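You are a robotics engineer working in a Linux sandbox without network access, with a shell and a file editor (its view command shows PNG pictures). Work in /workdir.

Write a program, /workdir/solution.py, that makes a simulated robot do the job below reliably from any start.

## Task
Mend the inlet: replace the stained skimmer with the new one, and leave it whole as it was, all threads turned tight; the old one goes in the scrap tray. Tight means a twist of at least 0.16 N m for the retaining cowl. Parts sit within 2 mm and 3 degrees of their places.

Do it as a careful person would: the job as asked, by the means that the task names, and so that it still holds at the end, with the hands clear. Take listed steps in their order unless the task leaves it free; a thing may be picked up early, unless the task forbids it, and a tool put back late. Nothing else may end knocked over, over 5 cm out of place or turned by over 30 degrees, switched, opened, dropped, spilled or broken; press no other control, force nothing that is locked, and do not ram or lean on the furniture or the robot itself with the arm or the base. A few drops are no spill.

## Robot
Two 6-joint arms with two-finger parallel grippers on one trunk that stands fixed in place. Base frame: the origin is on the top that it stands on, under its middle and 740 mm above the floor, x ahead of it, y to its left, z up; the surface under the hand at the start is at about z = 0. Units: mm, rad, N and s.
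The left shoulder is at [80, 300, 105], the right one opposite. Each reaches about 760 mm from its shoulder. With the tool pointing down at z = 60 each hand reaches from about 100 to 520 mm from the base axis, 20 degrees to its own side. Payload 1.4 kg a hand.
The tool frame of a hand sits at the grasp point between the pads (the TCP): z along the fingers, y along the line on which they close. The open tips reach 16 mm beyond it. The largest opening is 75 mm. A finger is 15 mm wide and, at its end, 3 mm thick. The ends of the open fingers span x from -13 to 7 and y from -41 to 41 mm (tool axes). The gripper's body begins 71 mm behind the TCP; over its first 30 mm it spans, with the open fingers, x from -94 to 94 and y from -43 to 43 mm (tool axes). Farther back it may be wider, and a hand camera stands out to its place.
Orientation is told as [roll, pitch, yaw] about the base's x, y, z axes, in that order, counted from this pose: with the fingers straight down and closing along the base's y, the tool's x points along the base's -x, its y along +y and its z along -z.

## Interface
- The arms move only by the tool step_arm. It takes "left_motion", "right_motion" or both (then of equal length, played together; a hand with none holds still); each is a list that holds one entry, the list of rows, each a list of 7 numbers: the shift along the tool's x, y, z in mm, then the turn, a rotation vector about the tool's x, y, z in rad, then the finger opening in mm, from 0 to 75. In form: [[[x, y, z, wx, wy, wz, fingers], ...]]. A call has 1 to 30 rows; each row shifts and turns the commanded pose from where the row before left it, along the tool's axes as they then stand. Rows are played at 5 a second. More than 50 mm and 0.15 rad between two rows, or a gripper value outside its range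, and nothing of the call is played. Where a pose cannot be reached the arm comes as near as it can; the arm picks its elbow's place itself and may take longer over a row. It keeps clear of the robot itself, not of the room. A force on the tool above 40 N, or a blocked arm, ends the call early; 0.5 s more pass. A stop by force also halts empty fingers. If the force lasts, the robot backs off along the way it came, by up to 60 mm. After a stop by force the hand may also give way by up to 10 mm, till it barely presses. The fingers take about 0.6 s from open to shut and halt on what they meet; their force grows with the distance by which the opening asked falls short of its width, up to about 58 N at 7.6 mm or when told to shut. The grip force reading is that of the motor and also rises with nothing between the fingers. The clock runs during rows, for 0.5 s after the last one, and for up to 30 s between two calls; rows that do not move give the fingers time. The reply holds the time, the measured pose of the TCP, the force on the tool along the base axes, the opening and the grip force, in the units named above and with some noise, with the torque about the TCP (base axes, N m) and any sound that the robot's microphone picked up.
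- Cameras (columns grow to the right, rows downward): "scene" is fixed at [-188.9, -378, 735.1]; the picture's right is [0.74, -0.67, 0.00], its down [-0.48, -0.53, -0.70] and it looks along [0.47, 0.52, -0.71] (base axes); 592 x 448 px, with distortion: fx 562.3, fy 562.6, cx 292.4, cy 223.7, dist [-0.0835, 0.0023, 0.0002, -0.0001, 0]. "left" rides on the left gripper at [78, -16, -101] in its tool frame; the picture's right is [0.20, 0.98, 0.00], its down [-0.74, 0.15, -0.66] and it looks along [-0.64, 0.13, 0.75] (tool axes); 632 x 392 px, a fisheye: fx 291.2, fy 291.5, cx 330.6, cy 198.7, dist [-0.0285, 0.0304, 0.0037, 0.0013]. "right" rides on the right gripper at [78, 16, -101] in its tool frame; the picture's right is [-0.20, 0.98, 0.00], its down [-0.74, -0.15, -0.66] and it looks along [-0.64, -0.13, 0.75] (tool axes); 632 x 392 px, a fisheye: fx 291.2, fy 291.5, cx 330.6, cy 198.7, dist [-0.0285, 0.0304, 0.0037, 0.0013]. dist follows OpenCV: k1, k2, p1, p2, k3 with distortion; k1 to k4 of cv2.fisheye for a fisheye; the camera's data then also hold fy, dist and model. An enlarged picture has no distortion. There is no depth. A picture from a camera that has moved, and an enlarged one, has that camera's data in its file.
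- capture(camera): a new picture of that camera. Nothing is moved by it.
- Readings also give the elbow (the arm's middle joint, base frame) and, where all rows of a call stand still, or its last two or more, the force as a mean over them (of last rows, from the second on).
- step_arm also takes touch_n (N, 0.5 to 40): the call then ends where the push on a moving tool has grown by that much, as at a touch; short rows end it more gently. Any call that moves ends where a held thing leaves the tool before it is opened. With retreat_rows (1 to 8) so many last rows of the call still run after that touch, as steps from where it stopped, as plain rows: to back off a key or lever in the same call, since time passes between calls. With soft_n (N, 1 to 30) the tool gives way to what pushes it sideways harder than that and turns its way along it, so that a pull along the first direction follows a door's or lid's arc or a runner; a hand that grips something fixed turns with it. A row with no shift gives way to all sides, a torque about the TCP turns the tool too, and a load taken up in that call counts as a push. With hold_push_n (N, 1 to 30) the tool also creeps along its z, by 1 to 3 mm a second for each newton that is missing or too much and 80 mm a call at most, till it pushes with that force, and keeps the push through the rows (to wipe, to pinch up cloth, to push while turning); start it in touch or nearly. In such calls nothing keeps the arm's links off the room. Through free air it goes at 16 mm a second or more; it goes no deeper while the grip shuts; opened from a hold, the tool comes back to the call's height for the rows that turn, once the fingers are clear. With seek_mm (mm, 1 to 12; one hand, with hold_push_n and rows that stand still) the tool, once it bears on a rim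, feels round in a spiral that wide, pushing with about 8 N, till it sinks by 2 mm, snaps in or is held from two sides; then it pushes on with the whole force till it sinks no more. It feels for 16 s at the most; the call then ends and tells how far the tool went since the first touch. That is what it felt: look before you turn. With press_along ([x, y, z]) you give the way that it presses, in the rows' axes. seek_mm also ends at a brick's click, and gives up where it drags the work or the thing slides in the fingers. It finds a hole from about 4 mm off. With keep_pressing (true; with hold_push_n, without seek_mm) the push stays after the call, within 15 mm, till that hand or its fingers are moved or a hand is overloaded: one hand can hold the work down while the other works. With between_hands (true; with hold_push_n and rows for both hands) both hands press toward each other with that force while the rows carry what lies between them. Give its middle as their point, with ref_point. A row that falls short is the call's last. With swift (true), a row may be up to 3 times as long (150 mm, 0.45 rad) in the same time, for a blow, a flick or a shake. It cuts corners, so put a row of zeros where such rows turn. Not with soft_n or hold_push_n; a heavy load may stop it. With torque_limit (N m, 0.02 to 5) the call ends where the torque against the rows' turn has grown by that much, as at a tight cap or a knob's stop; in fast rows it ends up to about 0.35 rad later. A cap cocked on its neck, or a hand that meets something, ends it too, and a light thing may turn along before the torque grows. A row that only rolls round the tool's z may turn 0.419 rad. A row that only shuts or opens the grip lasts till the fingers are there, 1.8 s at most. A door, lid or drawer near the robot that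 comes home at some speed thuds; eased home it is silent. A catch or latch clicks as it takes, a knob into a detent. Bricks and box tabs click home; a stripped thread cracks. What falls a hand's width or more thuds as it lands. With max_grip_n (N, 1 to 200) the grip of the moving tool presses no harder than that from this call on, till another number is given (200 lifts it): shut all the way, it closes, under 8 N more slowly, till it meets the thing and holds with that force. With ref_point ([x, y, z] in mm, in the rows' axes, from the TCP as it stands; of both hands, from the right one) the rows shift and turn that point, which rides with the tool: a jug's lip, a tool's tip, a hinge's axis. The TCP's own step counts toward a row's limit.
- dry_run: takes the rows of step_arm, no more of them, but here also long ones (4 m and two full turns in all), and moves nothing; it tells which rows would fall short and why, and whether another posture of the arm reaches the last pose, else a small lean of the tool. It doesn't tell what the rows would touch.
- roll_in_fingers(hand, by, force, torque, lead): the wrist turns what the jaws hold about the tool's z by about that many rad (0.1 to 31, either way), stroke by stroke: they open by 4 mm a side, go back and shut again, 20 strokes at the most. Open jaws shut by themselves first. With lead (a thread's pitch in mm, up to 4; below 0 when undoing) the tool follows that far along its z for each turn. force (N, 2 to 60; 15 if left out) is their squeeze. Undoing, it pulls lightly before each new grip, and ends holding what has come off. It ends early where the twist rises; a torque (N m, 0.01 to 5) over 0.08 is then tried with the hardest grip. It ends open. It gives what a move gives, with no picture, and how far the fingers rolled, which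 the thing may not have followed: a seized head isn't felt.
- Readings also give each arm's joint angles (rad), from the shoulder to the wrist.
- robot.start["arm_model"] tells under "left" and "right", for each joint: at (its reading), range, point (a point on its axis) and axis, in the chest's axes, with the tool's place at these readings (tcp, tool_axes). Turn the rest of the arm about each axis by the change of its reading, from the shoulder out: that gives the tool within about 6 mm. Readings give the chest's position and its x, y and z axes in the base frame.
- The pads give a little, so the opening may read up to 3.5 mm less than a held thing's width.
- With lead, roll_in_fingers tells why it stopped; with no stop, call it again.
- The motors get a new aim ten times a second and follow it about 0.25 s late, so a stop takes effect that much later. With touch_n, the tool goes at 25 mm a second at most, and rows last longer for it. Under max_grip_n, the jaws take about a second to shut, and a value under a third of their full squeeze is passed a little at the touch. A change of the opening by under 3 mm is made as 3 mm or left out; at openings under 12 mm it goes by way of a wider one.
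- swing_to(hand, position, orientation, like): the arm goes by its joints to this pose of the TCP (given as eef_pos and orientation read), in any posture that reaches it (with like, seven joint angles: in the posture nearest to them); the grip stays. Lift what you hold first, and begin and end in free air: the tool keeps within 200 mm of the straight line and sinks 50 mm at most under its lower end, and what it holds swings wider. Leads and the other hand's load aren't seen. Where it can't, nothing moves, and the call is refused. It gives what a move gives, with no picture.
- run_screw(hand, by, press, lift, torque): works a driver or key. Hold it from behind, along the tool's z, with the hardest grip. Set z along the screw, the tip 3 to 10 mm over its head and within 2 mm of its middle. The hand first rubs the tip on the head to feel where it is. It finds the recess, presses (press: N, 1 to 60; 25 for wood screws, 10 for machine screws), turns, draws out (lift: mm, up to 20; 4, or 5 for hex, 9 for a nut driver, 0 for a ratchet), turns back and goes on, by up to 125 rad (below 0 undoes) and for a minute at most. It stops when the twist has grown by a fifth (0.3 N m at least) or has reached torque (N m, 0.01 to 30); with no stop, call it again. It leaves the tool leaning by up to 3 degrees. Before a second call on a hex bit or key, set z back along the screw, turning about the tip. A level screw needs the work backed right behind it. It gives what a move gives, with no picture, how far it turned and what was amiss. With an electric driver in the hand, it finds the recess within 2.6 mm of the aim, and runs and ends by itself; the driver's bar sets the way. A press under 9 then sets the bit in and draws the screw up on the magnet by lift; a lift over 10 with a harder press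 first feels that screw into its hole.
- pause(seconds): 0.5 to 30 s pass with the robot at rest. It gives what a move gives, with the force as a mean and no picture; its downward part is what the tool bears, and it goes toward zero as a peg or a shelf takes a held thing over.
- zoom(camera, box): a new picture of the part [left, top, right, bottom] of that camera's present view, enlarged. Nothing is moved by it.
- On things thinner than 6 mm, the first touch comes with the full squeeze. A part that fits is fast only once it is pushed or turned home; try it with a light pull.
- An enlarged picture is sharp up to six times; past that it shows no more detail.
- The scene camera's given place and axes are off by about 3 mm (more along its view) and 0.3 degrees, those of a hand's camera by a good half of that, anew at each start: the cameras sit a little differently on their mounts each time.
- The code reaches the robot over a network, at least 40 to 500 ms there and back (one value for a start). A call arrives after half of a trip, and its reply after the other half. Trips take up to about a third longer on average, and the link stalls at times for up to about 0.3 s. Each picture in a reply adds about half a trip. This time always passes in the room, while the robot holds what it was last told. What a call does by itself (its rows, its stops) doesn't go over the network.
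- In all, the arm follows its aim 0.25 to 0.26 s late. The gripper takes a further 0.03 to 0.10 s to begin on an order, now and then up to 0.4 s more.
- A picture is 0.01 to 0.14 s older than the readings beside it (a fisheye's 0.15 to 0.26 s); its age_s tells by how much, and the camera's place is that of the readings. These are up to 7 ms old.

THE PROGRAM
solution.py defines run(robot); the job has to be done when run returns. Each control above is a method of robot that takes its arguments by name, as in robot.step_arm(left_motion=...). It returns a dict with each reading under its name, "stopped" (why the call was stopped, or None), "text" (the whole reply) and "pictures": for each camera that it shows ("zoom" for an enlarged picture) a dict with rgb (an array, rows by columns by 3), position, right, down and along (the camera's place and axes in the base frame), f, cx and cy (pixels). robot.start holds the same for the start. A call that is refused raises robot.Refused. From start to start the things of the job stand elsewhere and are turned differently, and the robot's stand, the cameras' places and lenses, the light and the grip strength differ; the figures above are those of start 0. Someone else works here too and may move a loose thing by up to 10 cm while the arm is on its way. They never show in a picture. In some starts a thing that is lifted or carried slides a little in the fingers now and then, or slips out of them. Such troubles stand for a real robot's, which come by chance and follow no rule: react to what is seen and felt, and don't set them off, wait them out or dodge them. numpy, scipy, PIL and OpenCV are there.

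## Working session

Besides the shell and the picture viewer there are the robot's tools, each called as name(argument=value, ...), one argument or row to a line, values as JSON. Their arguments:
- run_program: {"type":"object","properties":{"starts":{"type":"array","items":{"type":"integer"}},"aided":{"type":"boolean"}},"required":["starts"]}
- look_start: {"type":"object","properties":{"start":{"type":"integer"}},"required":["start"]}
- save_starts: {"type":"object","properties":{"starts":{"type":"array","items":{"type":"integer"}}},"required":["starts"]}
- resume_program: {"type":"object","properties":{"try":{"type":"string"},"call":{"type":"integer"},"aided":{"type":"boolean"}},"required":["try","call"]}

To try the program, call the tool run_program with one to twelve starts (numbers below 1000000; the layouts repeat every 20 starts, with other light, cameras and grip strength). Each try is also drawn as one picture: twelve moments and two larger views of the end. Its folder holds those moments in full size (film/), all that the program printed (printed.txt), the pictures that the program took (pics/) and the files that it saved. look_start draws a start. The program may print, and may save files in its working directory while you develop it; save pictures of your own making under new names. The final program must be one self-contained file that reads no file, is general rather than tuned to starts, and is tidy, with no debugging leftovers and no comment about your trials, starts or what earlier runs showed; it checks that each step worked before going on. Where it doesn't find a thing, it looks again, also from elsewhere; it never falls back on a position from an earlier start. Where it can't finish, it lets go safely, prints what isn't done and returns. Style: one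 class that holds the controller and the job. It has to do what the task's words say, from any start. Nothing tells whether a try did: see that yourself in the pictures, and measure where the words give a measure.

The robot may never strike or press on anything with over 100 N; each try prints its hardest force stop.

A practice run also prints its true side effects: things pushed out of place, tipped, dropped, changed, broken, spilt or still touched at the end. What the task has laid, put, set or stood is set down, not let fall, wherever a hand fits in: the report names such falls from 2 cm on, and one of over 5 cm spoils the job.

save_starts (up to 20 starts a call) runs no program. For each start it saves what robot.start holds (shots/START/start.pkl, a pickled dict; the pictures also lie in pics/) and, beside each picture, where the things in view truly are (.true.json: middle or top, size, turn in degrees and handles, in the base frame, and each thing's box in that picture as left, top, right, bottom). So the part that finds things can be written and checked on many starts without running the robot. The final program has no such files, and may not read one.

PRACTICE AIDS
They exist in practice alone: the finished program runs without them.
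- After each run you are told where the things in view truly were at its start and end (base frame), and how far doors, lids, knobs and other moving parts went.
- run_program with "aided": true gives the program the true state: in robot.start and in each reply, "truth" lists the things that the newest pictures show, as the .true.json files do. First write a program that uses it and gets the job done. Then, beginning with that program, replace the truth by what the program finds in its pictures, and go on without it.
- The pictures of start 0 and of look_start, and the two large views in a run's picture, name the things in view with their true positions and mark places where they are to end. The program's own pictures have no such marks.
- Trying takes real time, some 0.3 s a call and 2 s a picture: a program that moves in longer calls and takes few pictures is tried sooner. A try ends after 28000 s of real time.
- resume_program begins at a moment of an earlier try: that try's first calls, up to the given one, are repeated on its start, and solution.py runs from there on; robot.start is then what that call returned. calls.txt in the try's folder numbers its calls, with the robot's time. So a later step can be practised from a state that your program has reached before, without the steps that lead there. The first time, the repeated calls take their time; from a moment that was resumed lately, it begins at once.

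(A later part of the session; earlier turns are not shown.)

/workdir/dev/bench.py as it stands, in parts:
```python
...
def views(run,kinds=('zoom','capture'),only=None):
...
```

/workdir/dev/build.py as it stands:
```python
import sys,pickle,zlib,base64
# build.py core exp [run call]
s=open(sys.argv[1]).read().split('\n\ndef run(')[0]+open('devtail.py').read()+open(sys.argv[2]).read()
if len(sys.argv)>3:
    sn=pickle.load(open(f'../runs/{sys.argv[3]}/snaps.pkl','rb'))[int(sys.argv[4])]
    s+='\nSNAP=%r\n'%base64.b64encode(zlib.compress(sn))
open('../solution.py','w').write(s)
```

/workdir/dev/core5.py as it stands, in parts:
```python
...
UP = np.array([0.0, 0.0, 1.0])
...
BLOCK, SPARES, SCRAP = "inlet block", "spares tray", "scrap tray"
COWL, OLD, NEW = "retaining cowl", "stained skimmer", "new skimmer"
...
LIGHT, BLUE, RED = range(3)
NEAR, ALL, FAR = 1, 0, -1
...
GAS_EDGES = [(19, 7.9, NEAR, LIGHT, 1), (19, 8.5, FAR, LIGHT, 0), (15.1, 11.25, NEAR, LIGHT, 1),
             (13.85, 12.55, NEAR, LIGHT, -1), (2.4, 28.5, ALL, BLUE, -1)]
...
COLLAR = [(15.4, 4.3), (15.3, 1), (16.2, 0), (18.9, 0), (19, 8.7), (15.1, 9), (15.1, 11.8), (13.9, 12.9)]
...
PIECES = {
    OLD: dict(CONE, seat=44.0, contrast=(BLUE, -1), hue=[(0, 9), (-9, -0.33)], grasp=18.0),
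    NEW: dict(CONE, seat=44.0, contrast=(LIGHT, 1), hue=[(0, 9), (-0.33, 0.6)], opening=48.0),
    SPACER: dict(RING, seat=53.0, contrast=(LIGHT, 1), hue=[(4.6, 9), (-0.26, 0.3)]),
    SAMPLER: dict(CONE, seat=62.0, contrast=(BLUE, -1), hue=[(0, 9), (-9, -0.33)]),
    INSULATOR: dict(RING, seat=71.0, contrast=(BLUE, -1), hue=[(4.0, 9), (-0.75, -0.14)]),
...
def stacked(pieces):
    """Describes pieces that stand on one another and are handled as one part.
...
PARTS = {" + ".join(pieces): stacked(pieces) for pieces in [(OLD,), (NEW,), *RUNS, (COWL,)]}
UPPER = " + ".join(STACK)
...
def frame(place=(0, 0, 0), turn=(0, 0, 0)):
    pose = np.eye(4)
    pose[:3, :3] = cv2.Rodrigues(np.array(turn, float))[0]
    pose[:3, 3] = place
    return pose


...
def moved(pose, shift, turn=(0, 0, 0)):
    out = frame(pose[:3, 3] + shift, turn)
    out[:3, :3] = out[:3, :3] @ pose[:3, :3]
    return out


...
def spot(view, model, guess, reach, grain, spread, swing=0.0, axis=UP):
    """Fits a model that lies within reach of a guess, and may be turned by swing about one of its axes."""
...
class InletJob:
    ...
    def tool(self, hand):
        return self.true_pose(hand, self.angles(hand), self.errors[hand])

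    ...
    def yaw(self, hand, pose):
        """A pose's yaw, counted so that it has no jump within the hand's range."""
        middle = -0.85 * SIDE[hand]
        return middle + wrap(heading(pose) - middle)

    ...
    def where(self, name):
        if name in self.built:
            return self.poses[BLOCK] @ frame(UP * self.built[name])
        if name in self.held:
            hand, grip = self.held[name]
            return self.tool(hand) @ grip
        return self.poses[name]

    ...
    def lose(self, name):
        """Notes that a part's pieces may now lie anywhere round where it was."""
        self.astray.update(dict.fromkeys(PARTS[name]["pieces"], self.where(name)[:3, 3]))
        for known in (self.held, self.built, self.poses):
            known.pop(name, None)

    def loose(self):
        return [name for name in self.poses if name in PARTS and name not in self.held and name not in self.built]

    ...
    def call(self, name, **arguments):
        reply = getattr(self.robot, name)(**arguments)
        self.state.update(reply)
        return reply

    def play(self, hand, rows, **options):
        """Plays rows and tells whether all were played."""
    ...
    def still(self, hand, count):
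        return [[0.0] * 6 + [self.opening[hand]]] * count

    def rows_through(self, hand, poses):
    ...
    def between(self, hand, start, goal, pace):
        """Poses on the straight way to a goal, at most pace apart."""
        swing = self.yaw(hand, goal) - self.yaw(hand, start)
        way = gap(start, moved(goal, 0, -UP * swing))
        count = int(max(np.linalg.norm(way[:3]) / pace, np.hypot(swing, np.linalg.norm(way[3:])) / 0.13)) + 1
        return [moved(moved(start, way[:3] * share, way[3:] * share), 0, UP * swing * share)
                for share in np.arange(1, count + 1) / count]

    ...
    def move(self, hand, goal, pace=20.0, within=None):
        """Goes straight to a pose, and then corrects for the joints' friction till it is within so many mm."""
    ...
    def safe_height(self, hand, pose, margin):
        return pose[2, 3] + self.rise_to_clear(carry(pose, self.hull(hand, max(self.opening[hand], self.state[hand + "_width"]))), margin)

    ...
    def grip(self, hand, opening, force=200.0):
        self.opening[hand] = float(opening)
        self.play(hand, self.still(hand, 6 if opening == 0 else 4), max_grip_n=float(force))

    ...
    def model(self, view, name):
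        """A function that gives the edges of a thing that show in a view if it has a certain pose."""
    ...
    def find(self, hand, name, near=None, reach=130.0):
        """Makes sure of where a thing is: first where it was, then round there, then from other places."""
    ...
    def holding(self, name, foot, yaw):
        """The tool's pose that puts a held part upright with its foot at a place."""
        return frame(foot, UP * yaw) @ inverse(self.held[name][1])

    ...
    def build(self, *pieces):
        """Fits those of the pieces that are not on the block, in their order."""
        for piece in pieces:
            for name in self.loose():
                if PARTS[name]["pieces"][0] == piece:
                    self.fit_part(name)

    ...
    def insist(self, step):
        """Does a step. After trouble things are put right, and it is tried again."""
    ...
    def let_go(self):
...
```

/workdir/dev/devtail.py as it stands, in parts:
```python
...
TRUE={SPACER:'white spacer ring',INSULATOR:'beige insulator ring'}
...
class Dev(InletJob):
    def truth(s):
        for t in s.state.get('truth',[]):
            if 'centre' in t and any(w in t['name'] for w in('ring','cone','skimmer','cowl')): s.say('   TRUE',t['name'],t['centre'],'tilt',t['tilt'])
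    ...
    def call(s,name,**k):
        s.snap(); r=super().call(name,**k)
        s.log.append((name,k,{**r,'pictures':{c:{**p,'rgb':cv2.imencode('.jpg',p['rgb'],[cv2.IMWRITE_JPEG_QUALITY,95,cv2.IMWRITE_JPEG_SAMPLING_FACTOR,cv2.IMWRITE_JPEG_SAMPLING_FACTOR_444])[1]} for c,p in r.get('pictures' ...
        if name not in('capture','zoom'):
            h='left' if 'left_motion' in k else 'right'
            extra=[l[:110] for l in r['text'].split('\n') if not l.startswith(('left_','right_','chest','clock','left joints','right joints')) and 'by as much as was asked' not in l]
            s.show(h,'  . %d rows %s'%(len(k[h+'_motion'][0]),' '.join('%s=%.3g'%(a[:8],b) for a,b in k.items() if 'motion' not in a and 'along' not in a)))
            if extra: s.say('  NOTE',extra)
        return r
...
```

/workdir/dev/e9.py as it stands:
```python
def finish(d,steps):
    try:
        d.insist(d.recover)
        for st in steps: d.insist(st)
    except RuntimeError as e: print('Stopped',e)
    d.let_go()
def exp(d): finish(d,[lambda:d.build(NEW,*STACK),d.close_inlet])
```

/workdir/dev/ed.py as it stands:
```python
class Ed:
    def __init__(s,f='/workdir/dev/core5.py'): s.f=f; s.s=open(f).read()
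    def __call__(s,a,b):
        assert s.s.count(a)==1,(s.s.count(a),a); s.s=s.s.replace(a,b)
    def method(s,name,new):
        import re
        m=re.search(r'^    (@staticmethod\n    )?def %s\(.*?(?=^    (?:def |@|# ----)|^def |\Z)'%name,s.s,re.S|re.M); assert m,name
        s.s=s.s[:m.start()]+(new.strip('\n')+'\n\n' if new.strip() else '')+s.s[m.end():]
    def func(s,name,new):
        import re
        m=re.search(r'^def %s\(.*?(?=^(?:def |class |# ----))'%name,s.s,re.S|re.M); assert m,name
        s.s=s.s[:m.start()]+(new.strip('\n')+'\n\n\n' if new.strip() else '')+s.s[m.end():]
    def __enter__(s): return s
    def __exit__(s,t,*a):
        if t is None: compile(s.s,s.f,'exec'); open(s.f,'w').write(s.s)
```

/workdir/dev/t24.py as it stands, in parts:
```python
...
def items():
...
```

View /workdir/pics/m.png

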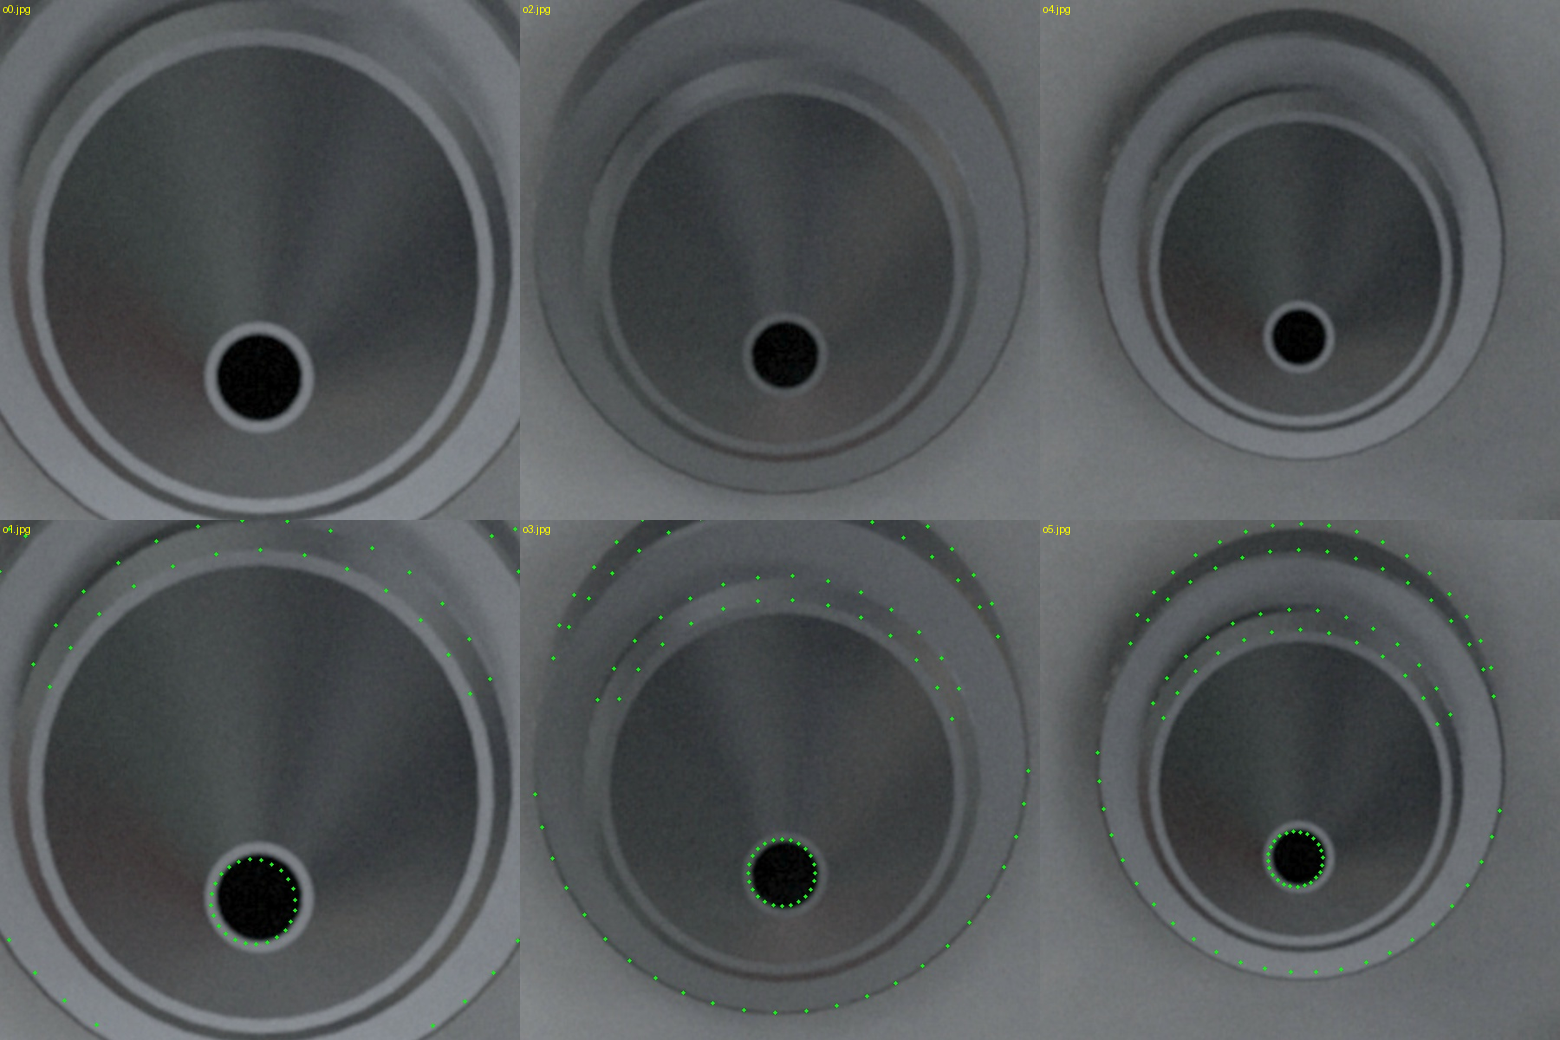

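```bash
cd /workdir/dev; export OMP_NUM_THREADS=1; cat > t33.py <<'E'
from bench import *
import re
from multiprocessing import Pool
OLDE=list(GAS_EDGES)
V={'old':OLDE,
   'base+light':OLDE[:3]+[(13.0,12.9,ALL,LIGHT,-1),(2.5,28.5,ALL,LIGHT,-1)],
   'base+blue':OLDE[:3]+[(13.0,12.9,ALL,LIGHT,-1),(2.4,28.5,ALL,BLUE,-1)],
   'base+light0':OLDE[:3]+[(13.0,12.9,ALL,LIGHT,-1),(2.5,28.5,ALL,LIGHT,0)],
   'base+both':OLDE[:3]+[(13.0,12.9,ALL,LIGHT,-1),(2.5,28.5,ALL,LIGHT,-1),(2.4,28.5,ALL,BLUE,-1)]}
def setv(e):
    PIECES[GAS]['edges']=e
    for n in (GAS,UPPER): PARTS[n]=stacked(PARTS[n]['pieces'])
def job(run):
    D={}
    for l in open(f'/workdir/runs/{run}/dev.txt'):
        m=re.match(r'#(\d+) t\d+ +fit stack of  ok \S+ \[(.*?)\]',l)
        if m: D[int(m[1])]=np.array(m[2].split(),float)
    D=dict(list(D.items())[::2]); out=[]
    for n,kind,cam,j,v,T in views(run,only=lambda n:n in D):
        row=[]
        for k,e in V.items():
            setv(e); g=frame(D[n]+[2,-2,1.5]); p,oe,_=spot(v,j.model(v,UPPER),g,6.,.6,[2,2,2,.01,.01,1e-4]); row.append([oe.mean(),*(p[:3,3]-D[n])])
        out.append(row)
    return out
if __name__=='__main__':
  for run,ns in (('025_start46',(234,238)),('023_start46',(284,))):
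    for n,kind,cam,j,v,T in views(run,only=lambda n:n in ns):
        g=frame(T[GAS]['centre']*[1,1,0]); r=[]
        for k,e in V.items():
            setv(e); pose,oe,_=spot(v,j.model(v,GAS),g,8.,.6,[2,2,2,.01,.01,1e-4]); r.append('%s %.2f %s'%(k,oe.mean(),(pose[:3,3]-g[:3,3]).round(1)))
        print(n,*r)
  R=np.array(sum(Pool(2).map(job,['020_start22','020_start31','020_start41','020_start42','020_start57','020_start59'],1),[])); print(R.shape)
  for i,k in enumerate(V): print(k,'share min %.2f mean %.2f'%(R[:,i,0].min(),R[:,i,0].mean()),'d mean',R[:,i,1:].mean(0).round(2),'sd',R[:,i,1:].std(0).round(2),'max',abs(R[:,i,1:]).max(0).round(1))
E
time python3 t33.py
```

```text
234 old 0.45 [ 1.3  1.3 -2.4] base+light 0.73 [0.2 1.1 0.5] base+blue 0.65 [0.3 1.2 0.2] base+light0 0.74 [0.2 1.1 0.5] base+both 0.66 [0.2 1.1 0.4]
238 old 0.55 [-0.7  0.7  2.9] base+light 0.77 [-0.6  0.5  2.5] base+blue 0.70 [-0.6  0.6  2.7] base+light0 0.77 [-0.6  0.5  2.5] base+both 0.68 [-0.6  0.6  2.6]
284 old 0.51 [ 3.8  1.2 -8.5] base+light 0.82 [0.1 0.6 0.5] base+blue 0.76 [0.3 0.6 0.2] base+light0 0.82 [0.1 0.6 0.5] base+both 0.71 [0.3 0.6 0.2]
(42, 5, 4)
old share min 0.82 mean 0.89 d mean [ 0.01 -0.    0.04] sd [0.03 0.04 0.07] max [0.1 0.1 0.2]
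base+light share min 0.57 mean 0.69 d mean [-0.14  0.03  0.63] sd [0.22 0.22 0.64] max [0.5 0.5 1.6]
base+blue share min 0.67 mean 0.76 d mean [ 0.01 -0.    0.03] sd [0.04 0.04 0.08] max [0.1 0.1 0.2]
base+light0 share min 0.56 mean 0.71 d mean [-0.    0.03  0.2 ] sd [0.21 0.17 0.64] max [0.5 0.5 1.5]
base+both share min 0.62 mean 0.72 d mean [ 0.02 -0.    0.03] sd [0.04 0.05 0.08] max [0.1 0.1 0.3]
real	0m37.975s
user	1m8.729s
sys	0m0.915s
```

```bash
cd /workdir/dev; export OMP_NUM_THREADS=1; cat > /tmp/p.py <<'E'
import sys; sys.path.insert(0,'/workdir/dev')
from ed import Ed
with Ed() as rep:
    rep('(13.85, 12.55, NEAR, LIGHT, -1), (2.4, 28.5, ALL, BLUE, -1)]','(13, 12.9, ALL, LIGHT, -1), (2.4, 28.5, ALL, BLUE, -1)]')
    rep('section=[(0, 24), (12, 8), (12, 4.3), *COLLAR, (2.4, 28.5), (0, 28.5)]','section=[(0, 24), (12, 8), (12, 4.3), *COLLAR[:-1], (13, 12.9), (2.7, 28.5), (0, 28.5)]')
    rep('''        centre = (self.where(name) if near is None else near)[:3, 3]
        if self.tool''','''        if name in self.loose():
            self.lose(name)
            raise RuntimeError(f"the {name} is no longer where it was")
        centre = (self.where(name) if near is None else near)[:3, 3]
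        if self.tool''')
    rep('''        if name in self.loose():
            self.lose(name)
        raise RuntimeError(f"the {name} is not to be seen standing anywhere")
''','''        raise RuntimeError(f"the {name} is not to be seen")
''')
    rep('self.find(hand, NEW, None if NEW in self.poses else self.poses[SPARES])','self.find(hand, NEW, self.poses[SPARES])')
E
python3 /tmp/p.py; python3 t29.py | head -2;  python3 build.py core5.py e9.py 020_start46 217
```

```text
time 3.9
214sp 0.63/0.49(31)  220sp 0.38/0.43(32)  222in 0.62/0.37(177)  223ga 0.52/0.48(140)  226sp 0.52/0.47(97)  228in 0.66/0.36(179)  229ga 0.36/0.38(122)  232sp 0.55/0.49(28)  215sp 0.51/0.46(122)  221sp --/0.24(69)  222sa 0.52/0.33(32)  223in 0.66/0.44(0)  227sp 0.54/0.42(126)  228sa 0.67/0.43(34)  229in 0.65/0.34(1)  233sp 0.17/0.31(67)  255re 0.60/0.37(77)  258re 0.63/0.41(102)  261re 0.70/0.52(77)  284ga 0.63/0.49(176)
```

resume_program(
  try="020_start46",
  call=217,
  aided=true,
)

```text
start 46: the program ran to its end; ended at 789 s after 228 calls; force stops 0; side effects: none; picture: runs/026_start46/film.png
truly, at the start (base frame, mm): new skimmer middle [273.0, 264.0, 15.0], turned -59.0 degrees; gas cone middle [290.0, 90.0, 95.0], turned -90.0 degrees; retaining cowl middle [290.0, 90.0, 64.0], turned -90.0 degrees; scrap tray top [263.0, -126.0, 4.0], turned -56.0 degrees; spares tray middle [288.0, 282.0, 8.0], turned -116.0 degrees; yellow duster middle [408.0, 496.0, 17.0], its own corners [[301.0, 566.0, 1.0], [304.0, 464.0, 1.0], [497.0, 487.0, 1.0], [448.0, 605.0, 1.0]], 33% lying open; scrap tray middle [263.0, -126.0, 8.0], turned -56.0 degrees; ion inlet leaflet middle [548.0, 92.0, 133.0], turned -75.0 degrees; inlet block middle [290.0, 90.0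, 24.0], turned -90.0 degrees
truly, at the end (base frame, mm): gas cone middle [289.0, 90.0, 95.0], turned -90.0 degrees; retaining cowl middle [290.0, 90.0, 64.0], turned 11.0 degrees; stained skimmer middle [262.0, -127.0, 15.0], turned -94.0 degrees; scrap tray top [262.0, -126.0, 4.0], turned -56.0 degrees; spares tray middle [288.0, 282.0, 8.0], turned -116.0 degrees; scrap tray middle [262.0, -126.0, 8.0], turned -56.0 degrees; inlet block middle [290.0, 90.0, 24.0], turned -90.0 degrees; yellow duster middle [408.0, 496.0, 17.0], its own corners [[301.0, 566.0, 1.0], [304.0, 464.0, 1.0], [497.0, 487.0, 1.0], [448.0, 605.0, 1.0]], 33% lying open; ion inlet leaflet middle [548.0, 92.0, 133.0], turned -75.0 degrees
Trying again: the gas cone is no longer where it was.
```

```bash
cd /workdir; grep -v "  \. " runs/026_start46/dev.txt | grep -v "TRUE\|inlet blo" | cut -c1-200 | sed -n '/fit_part gas/,/screw_cowl/p'
```

```text
#277 t488 > fit_part gas cone
#277 t488 > straddle left gas cone
#281 t494   fit gas cone  FAIL 0.00/0 [176.3 -25.1  -2.2] d [ 9.7 -0.5 -2.8] tilt 0.0 yaw -0.0 true [113.0, -55.0] 0.0 0 -89.0
#281 t494 > lose gas cone
#281 t494 !! straddle RuntimeError('the gas cone is no longer where it was')
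#281 t494 !! fit_part RuntimeError('the gas cone is no longer where it was')
#281 t494 > recover
#281 t494 > seek
#281 t494 > hover left [166.54 -24.63   0.67] 0.0
#283 t498 < hover True
#285 t498   scan gas cone  0.45 [[191.0, 135.0, 0.0], [114.0, -58.0, 0.0], [267.0, -66.0, 4.0], [264.0, -129.0, 4.0]]
#285 t498   suspects gas cone [[113.0, -58.0, 12.0], [313.0, 30.0, 12.0]]
#287 t498   fit gas cone  ok 0.55/61 [113.8 -56.5   0.1] d [-0.1 -0.2 -0.3] tilt 0.4 yaw -0.0 true [113.0, -55.0] 0.0 0 -89.0
#287 t498   FOUND gas cone  gas  [114.0, -57.0, 7.0] t0 az0 loose
#287 t498   clues gas cone []
#287 t498 > check_inlet
#287 t498 > hover left [291.43  86.98   1.02] 0.0
#288 t508 < hover True
#290 t508   fit sp+sa+in  ok 0.70/130 [290.5  87.1  52.3] d [-0.3 -0.2 -0. ] tilt 0.5 yaw -0.3 true [290.0, 90.0] 53.0 0 -86.0
#290 t508 < check_inlet True
#290 t508 > fit_part gas cone
#290 t508 > straddle left gas cone
#293 t515   fit gas cone  ok 0.65/83 [114.  -57.1   3. ] d [ 0.3 -0.6  2.9] tilt 1.2 yaw 0.0 true [113.0, -55.0] 0.0 0 -89.0
#296 t519   fit gas cone  ok 0.60/77 [112.4 -57.8   3.6] d [-1.7 -0.7  0.6] tilt 1.3 yaw 0.0 true [113.0, -55.0] 0.0 0 -89.0
#299 t522   fit gas cone  ok 0.57/73 [112.3 -57.9   3.7] d [-0.1 -0.   0.1] tilt 1.4 yaw 0.0 true [113.0, -55.0] 0.0 0 -89.0
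#300 t525 > raise_off gas cone
#303 t528   fit gas cone  ok 0.53/65 [111.7 -58.9   9. ] d [-0.2 -0.8  0.3] tilt 1.2 yaw 19.0 true [112.0, -56.0] 5.0 0 -88.0
#303 t528 > seat gas cone 80.0
#306 t534   fit gas cone  ok 0.69/84 [290.4  86.7  90.5] d [ 0.   0.  -0.1] tilt 0.3 yaw 17.4 true [288.0, 89.0] 91.0 1 -90.0
#309 t537   fit gas cone  ok 0.65/79 [291.3  87.9  86.4] d [-0.  0.  0.] tilt 0.3 yaw 17.3 true [289.0, 91.0] 87.0 1 -90.0
#317 t546   fit gas cone  ok 0.67/82 [291.2  86.4  85. ] d [-0. -0. -0.] tilt 0.2 yaw 17.4 true [290.0, 89.0] 86.0 1 -90.0
#321 t552   fit gas cone  ok 0.66/81 [290.2  86.7  78.3] d [ 0.  -0.  -0.2] tilt 0.8 yaw 17.4 true [289.0, 90.0] 80.0 0 -89.0
#324 t557   fit gas cone  ok 0.68/87 [289.6  86.7  79. ] d [-0.8 -0.  -0.3] tilt 1.0 yaw -0.3 true [289.0, 90.0] 80.0 0 -89.0
#325 t560 > screw_cowl left
```

```bash
cd /workdir/dev; export OMP_NUM_THREADS=1; cat > e_stage.py <<'E'
def stage(d,name,off,to=None):
    """carry a held part on its usual path (to the inlet, or from it to a foot place) and let go off mm from the axis"""
    hand=d.held[name][0]; b=d.poses[BLOCK][:3,3]
    top=max([48]+[l+PARTS[p]['tiers'][-1][1] for p,l in d.built.items()])
    start=d.tool(hand); goal=d.holding(name,b+UP*(top+7) if to is None else to+UP*12,d.yaw(hand,start))
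    poses=[start]+d.between(hand,start,goal,5.)
    h=np.array([d.safe_height(hand,p,7.) for p in poses]); h[[0,-1]]=np.maximum(h[[0,-1]],[start[2,3],goal[2,3]])
    h=np.minimum(np.maximum.accumulate(h),np.maximum.accumulate(h[::-1])[::-1]); o=np.arange(len(poses)); h=(h-4*np.abs(o-o[:,None])).max(1)
    poses=[moved(p,UP*(z-p[2,3])) for p,z in zip(poses,h)]
    d.move(hand,poses[0],6.,2.)
    poses=[p for p in poses if (np.linalg.norm(p[:2,3]-b[:2])>off)==(to is None)]
    d.play(hand,d.rows_through(hand,poses[1::2]+poses[-1:])+d.still(hand,1))
    foot=d.where(name)[:3,3]; print('drop',name,'at',foot.round(),'off',np.linalg.norm(foot[:2]-b[:2]).round())
    d.lose(name); d.grip(hand,46. if name!=COWL else 62.); d.opening[hand]=0.; d.call('pause',seconds=2); d.play(hand,d.still(hand,6)); d.truth()
def finish(d,steps):
    try:
        d.insist(d.recover)
        for st in steps: d.insist(st)
    except RuntimeError as e: print('Stopped',e)
    d.truth(); d.let_go()
E
cat > mk.sh <<'E'
#!/bin/bash
# mk.sh RUN CALL 'body'
cd /workdir/dev; (cat e_stage.py; echo "def exp(d): $3") > e10.py; python3 build.py core5.py e10.py $1 $2; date
E
chmod +x mk.sh; sed -i "s/            h='left' if 'left_motion' in k else 'right'/            if name!='step_arm': return r\n            h='left' if 'left_motion' in k else 'right'/" devtail.py
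cat > lg.sh <<'E'
#!/bin/bash
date; cd /workdir/runs/$1*; grep -v "  \. \|inlet blo ok\|< hover" dev.txt | cut -c1-210 | awk '/TRUE/{k=$0; sub(/^#[0-9]+ t[0-9]+ +/,"",k); if(k in s) next; s[k]=1} {print}' | sed -n "${2:-1,\$}p"
E
chmod +x lg.sh; ./mk.sh 020_start40 141 'stage(d,OLD,45.,d.poses[SCRAP][:3,3]); finish(d,[d.scrap_skimmer])'
```

```text
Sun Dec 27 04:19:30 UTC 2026
```

resume_program(
  try="020_start40",
  call=141,
  aided=true,
)

```text
start 40: the program ran to its end; ended at 1731 s after 587 calls; force stops 0; side effects: wi stained was dropped, not set down; picture: runs/027_start40/film.png
truly, at the start (base frame, mm): new skimmer middle [265.0, 184.0, 15.0], turned -12.0 degrees; gas cone middle [290.0, -10.0, 95.0], turned -90.0 degrees; retaining cowl middle [290.0, -10.0, 64.0], turned -90.0 degrees; scrap tray top [274.0, -166.0, 4.0], turned -98.0 degrees; yellow duster middle [408.0, 396.0, 17.0], its own corners [[301.0, 466.0, 1.0], [304.0, 364.0, 1.0], [497.0, 387.0, 1.0], [448.0, 505.0, 1.0]], 33% lying open; scrap tray middle [274.0, -166.0, 8.0], turned -98.0 degrees; spares tray middle [260.0, 166.0, 8.0], turned -81.0 degrees; ion inlet leaflet middle [533.0, -14.0, 133.0], turned -107.0 degrees; inlet block middle [290.0, -10.0, 24.0], turned -90.0 degrees
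truly, at the end (base frame, mm): new skimmer middle [266.0, 184.0, 15.0], turned -11.0 degrees; white spacer ring middle [145.0, -73.0, 7.0], turned -88.0 degrees; sampling cone middle [145.0, -72.0, 20.0], turned -88.0 degrees; beige insulator ring middle [145.0, -72.0, 25.0], turned -89.0 degrees; gas cone middle [145.0, -71.0, 42.0], turned -89.0 degrees; retaining cowl middle [166.0, 12.0, 29.0], turned -36.0 degrees; stained skimmer middle [221.0, 211.0, 23.0], turned 5.0 degrees; scrap tray top [273.0, -174.0, 4.0], turned -98.0 degrees; spares tray middle [261.0, 166.0, 8.0], turned -80.0 degrees; scrap tray middle [273.0, -174.0, 8.0], turned -98.0 degrees; yellow duster middle [408.0, 396.0, 17.0], its own corners [[301.0, 466.0, 1.0], [304.0, 364.0, 1.0], [497.0, 387.0, 1.0], [448.0, 505.0, 1.0]], 33% lying open; inlet block middle [290.0, -10.0, 24.0], turned -90.0 degrees; ion inlet leaflet middle [533.0, -14.0, 133.0], turned -107.0 degrees
drop stained skimmer at [284. -46.  53.] off 44.0
Trying again: the left hand does not get to [162. 105.  58.].
Trying again: the stained skimmer slipped out of the fingers.
Trying again: the stained skimmer slipped out of the fingers.
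Trying again: the left hand does not get to [161. 104.  58.].
Trying again: the stained skimmer slipped out of the fingers.
Trying again: the stained skimmer cannot be got at.
Stopped the stained skimmer cannot be got at
```

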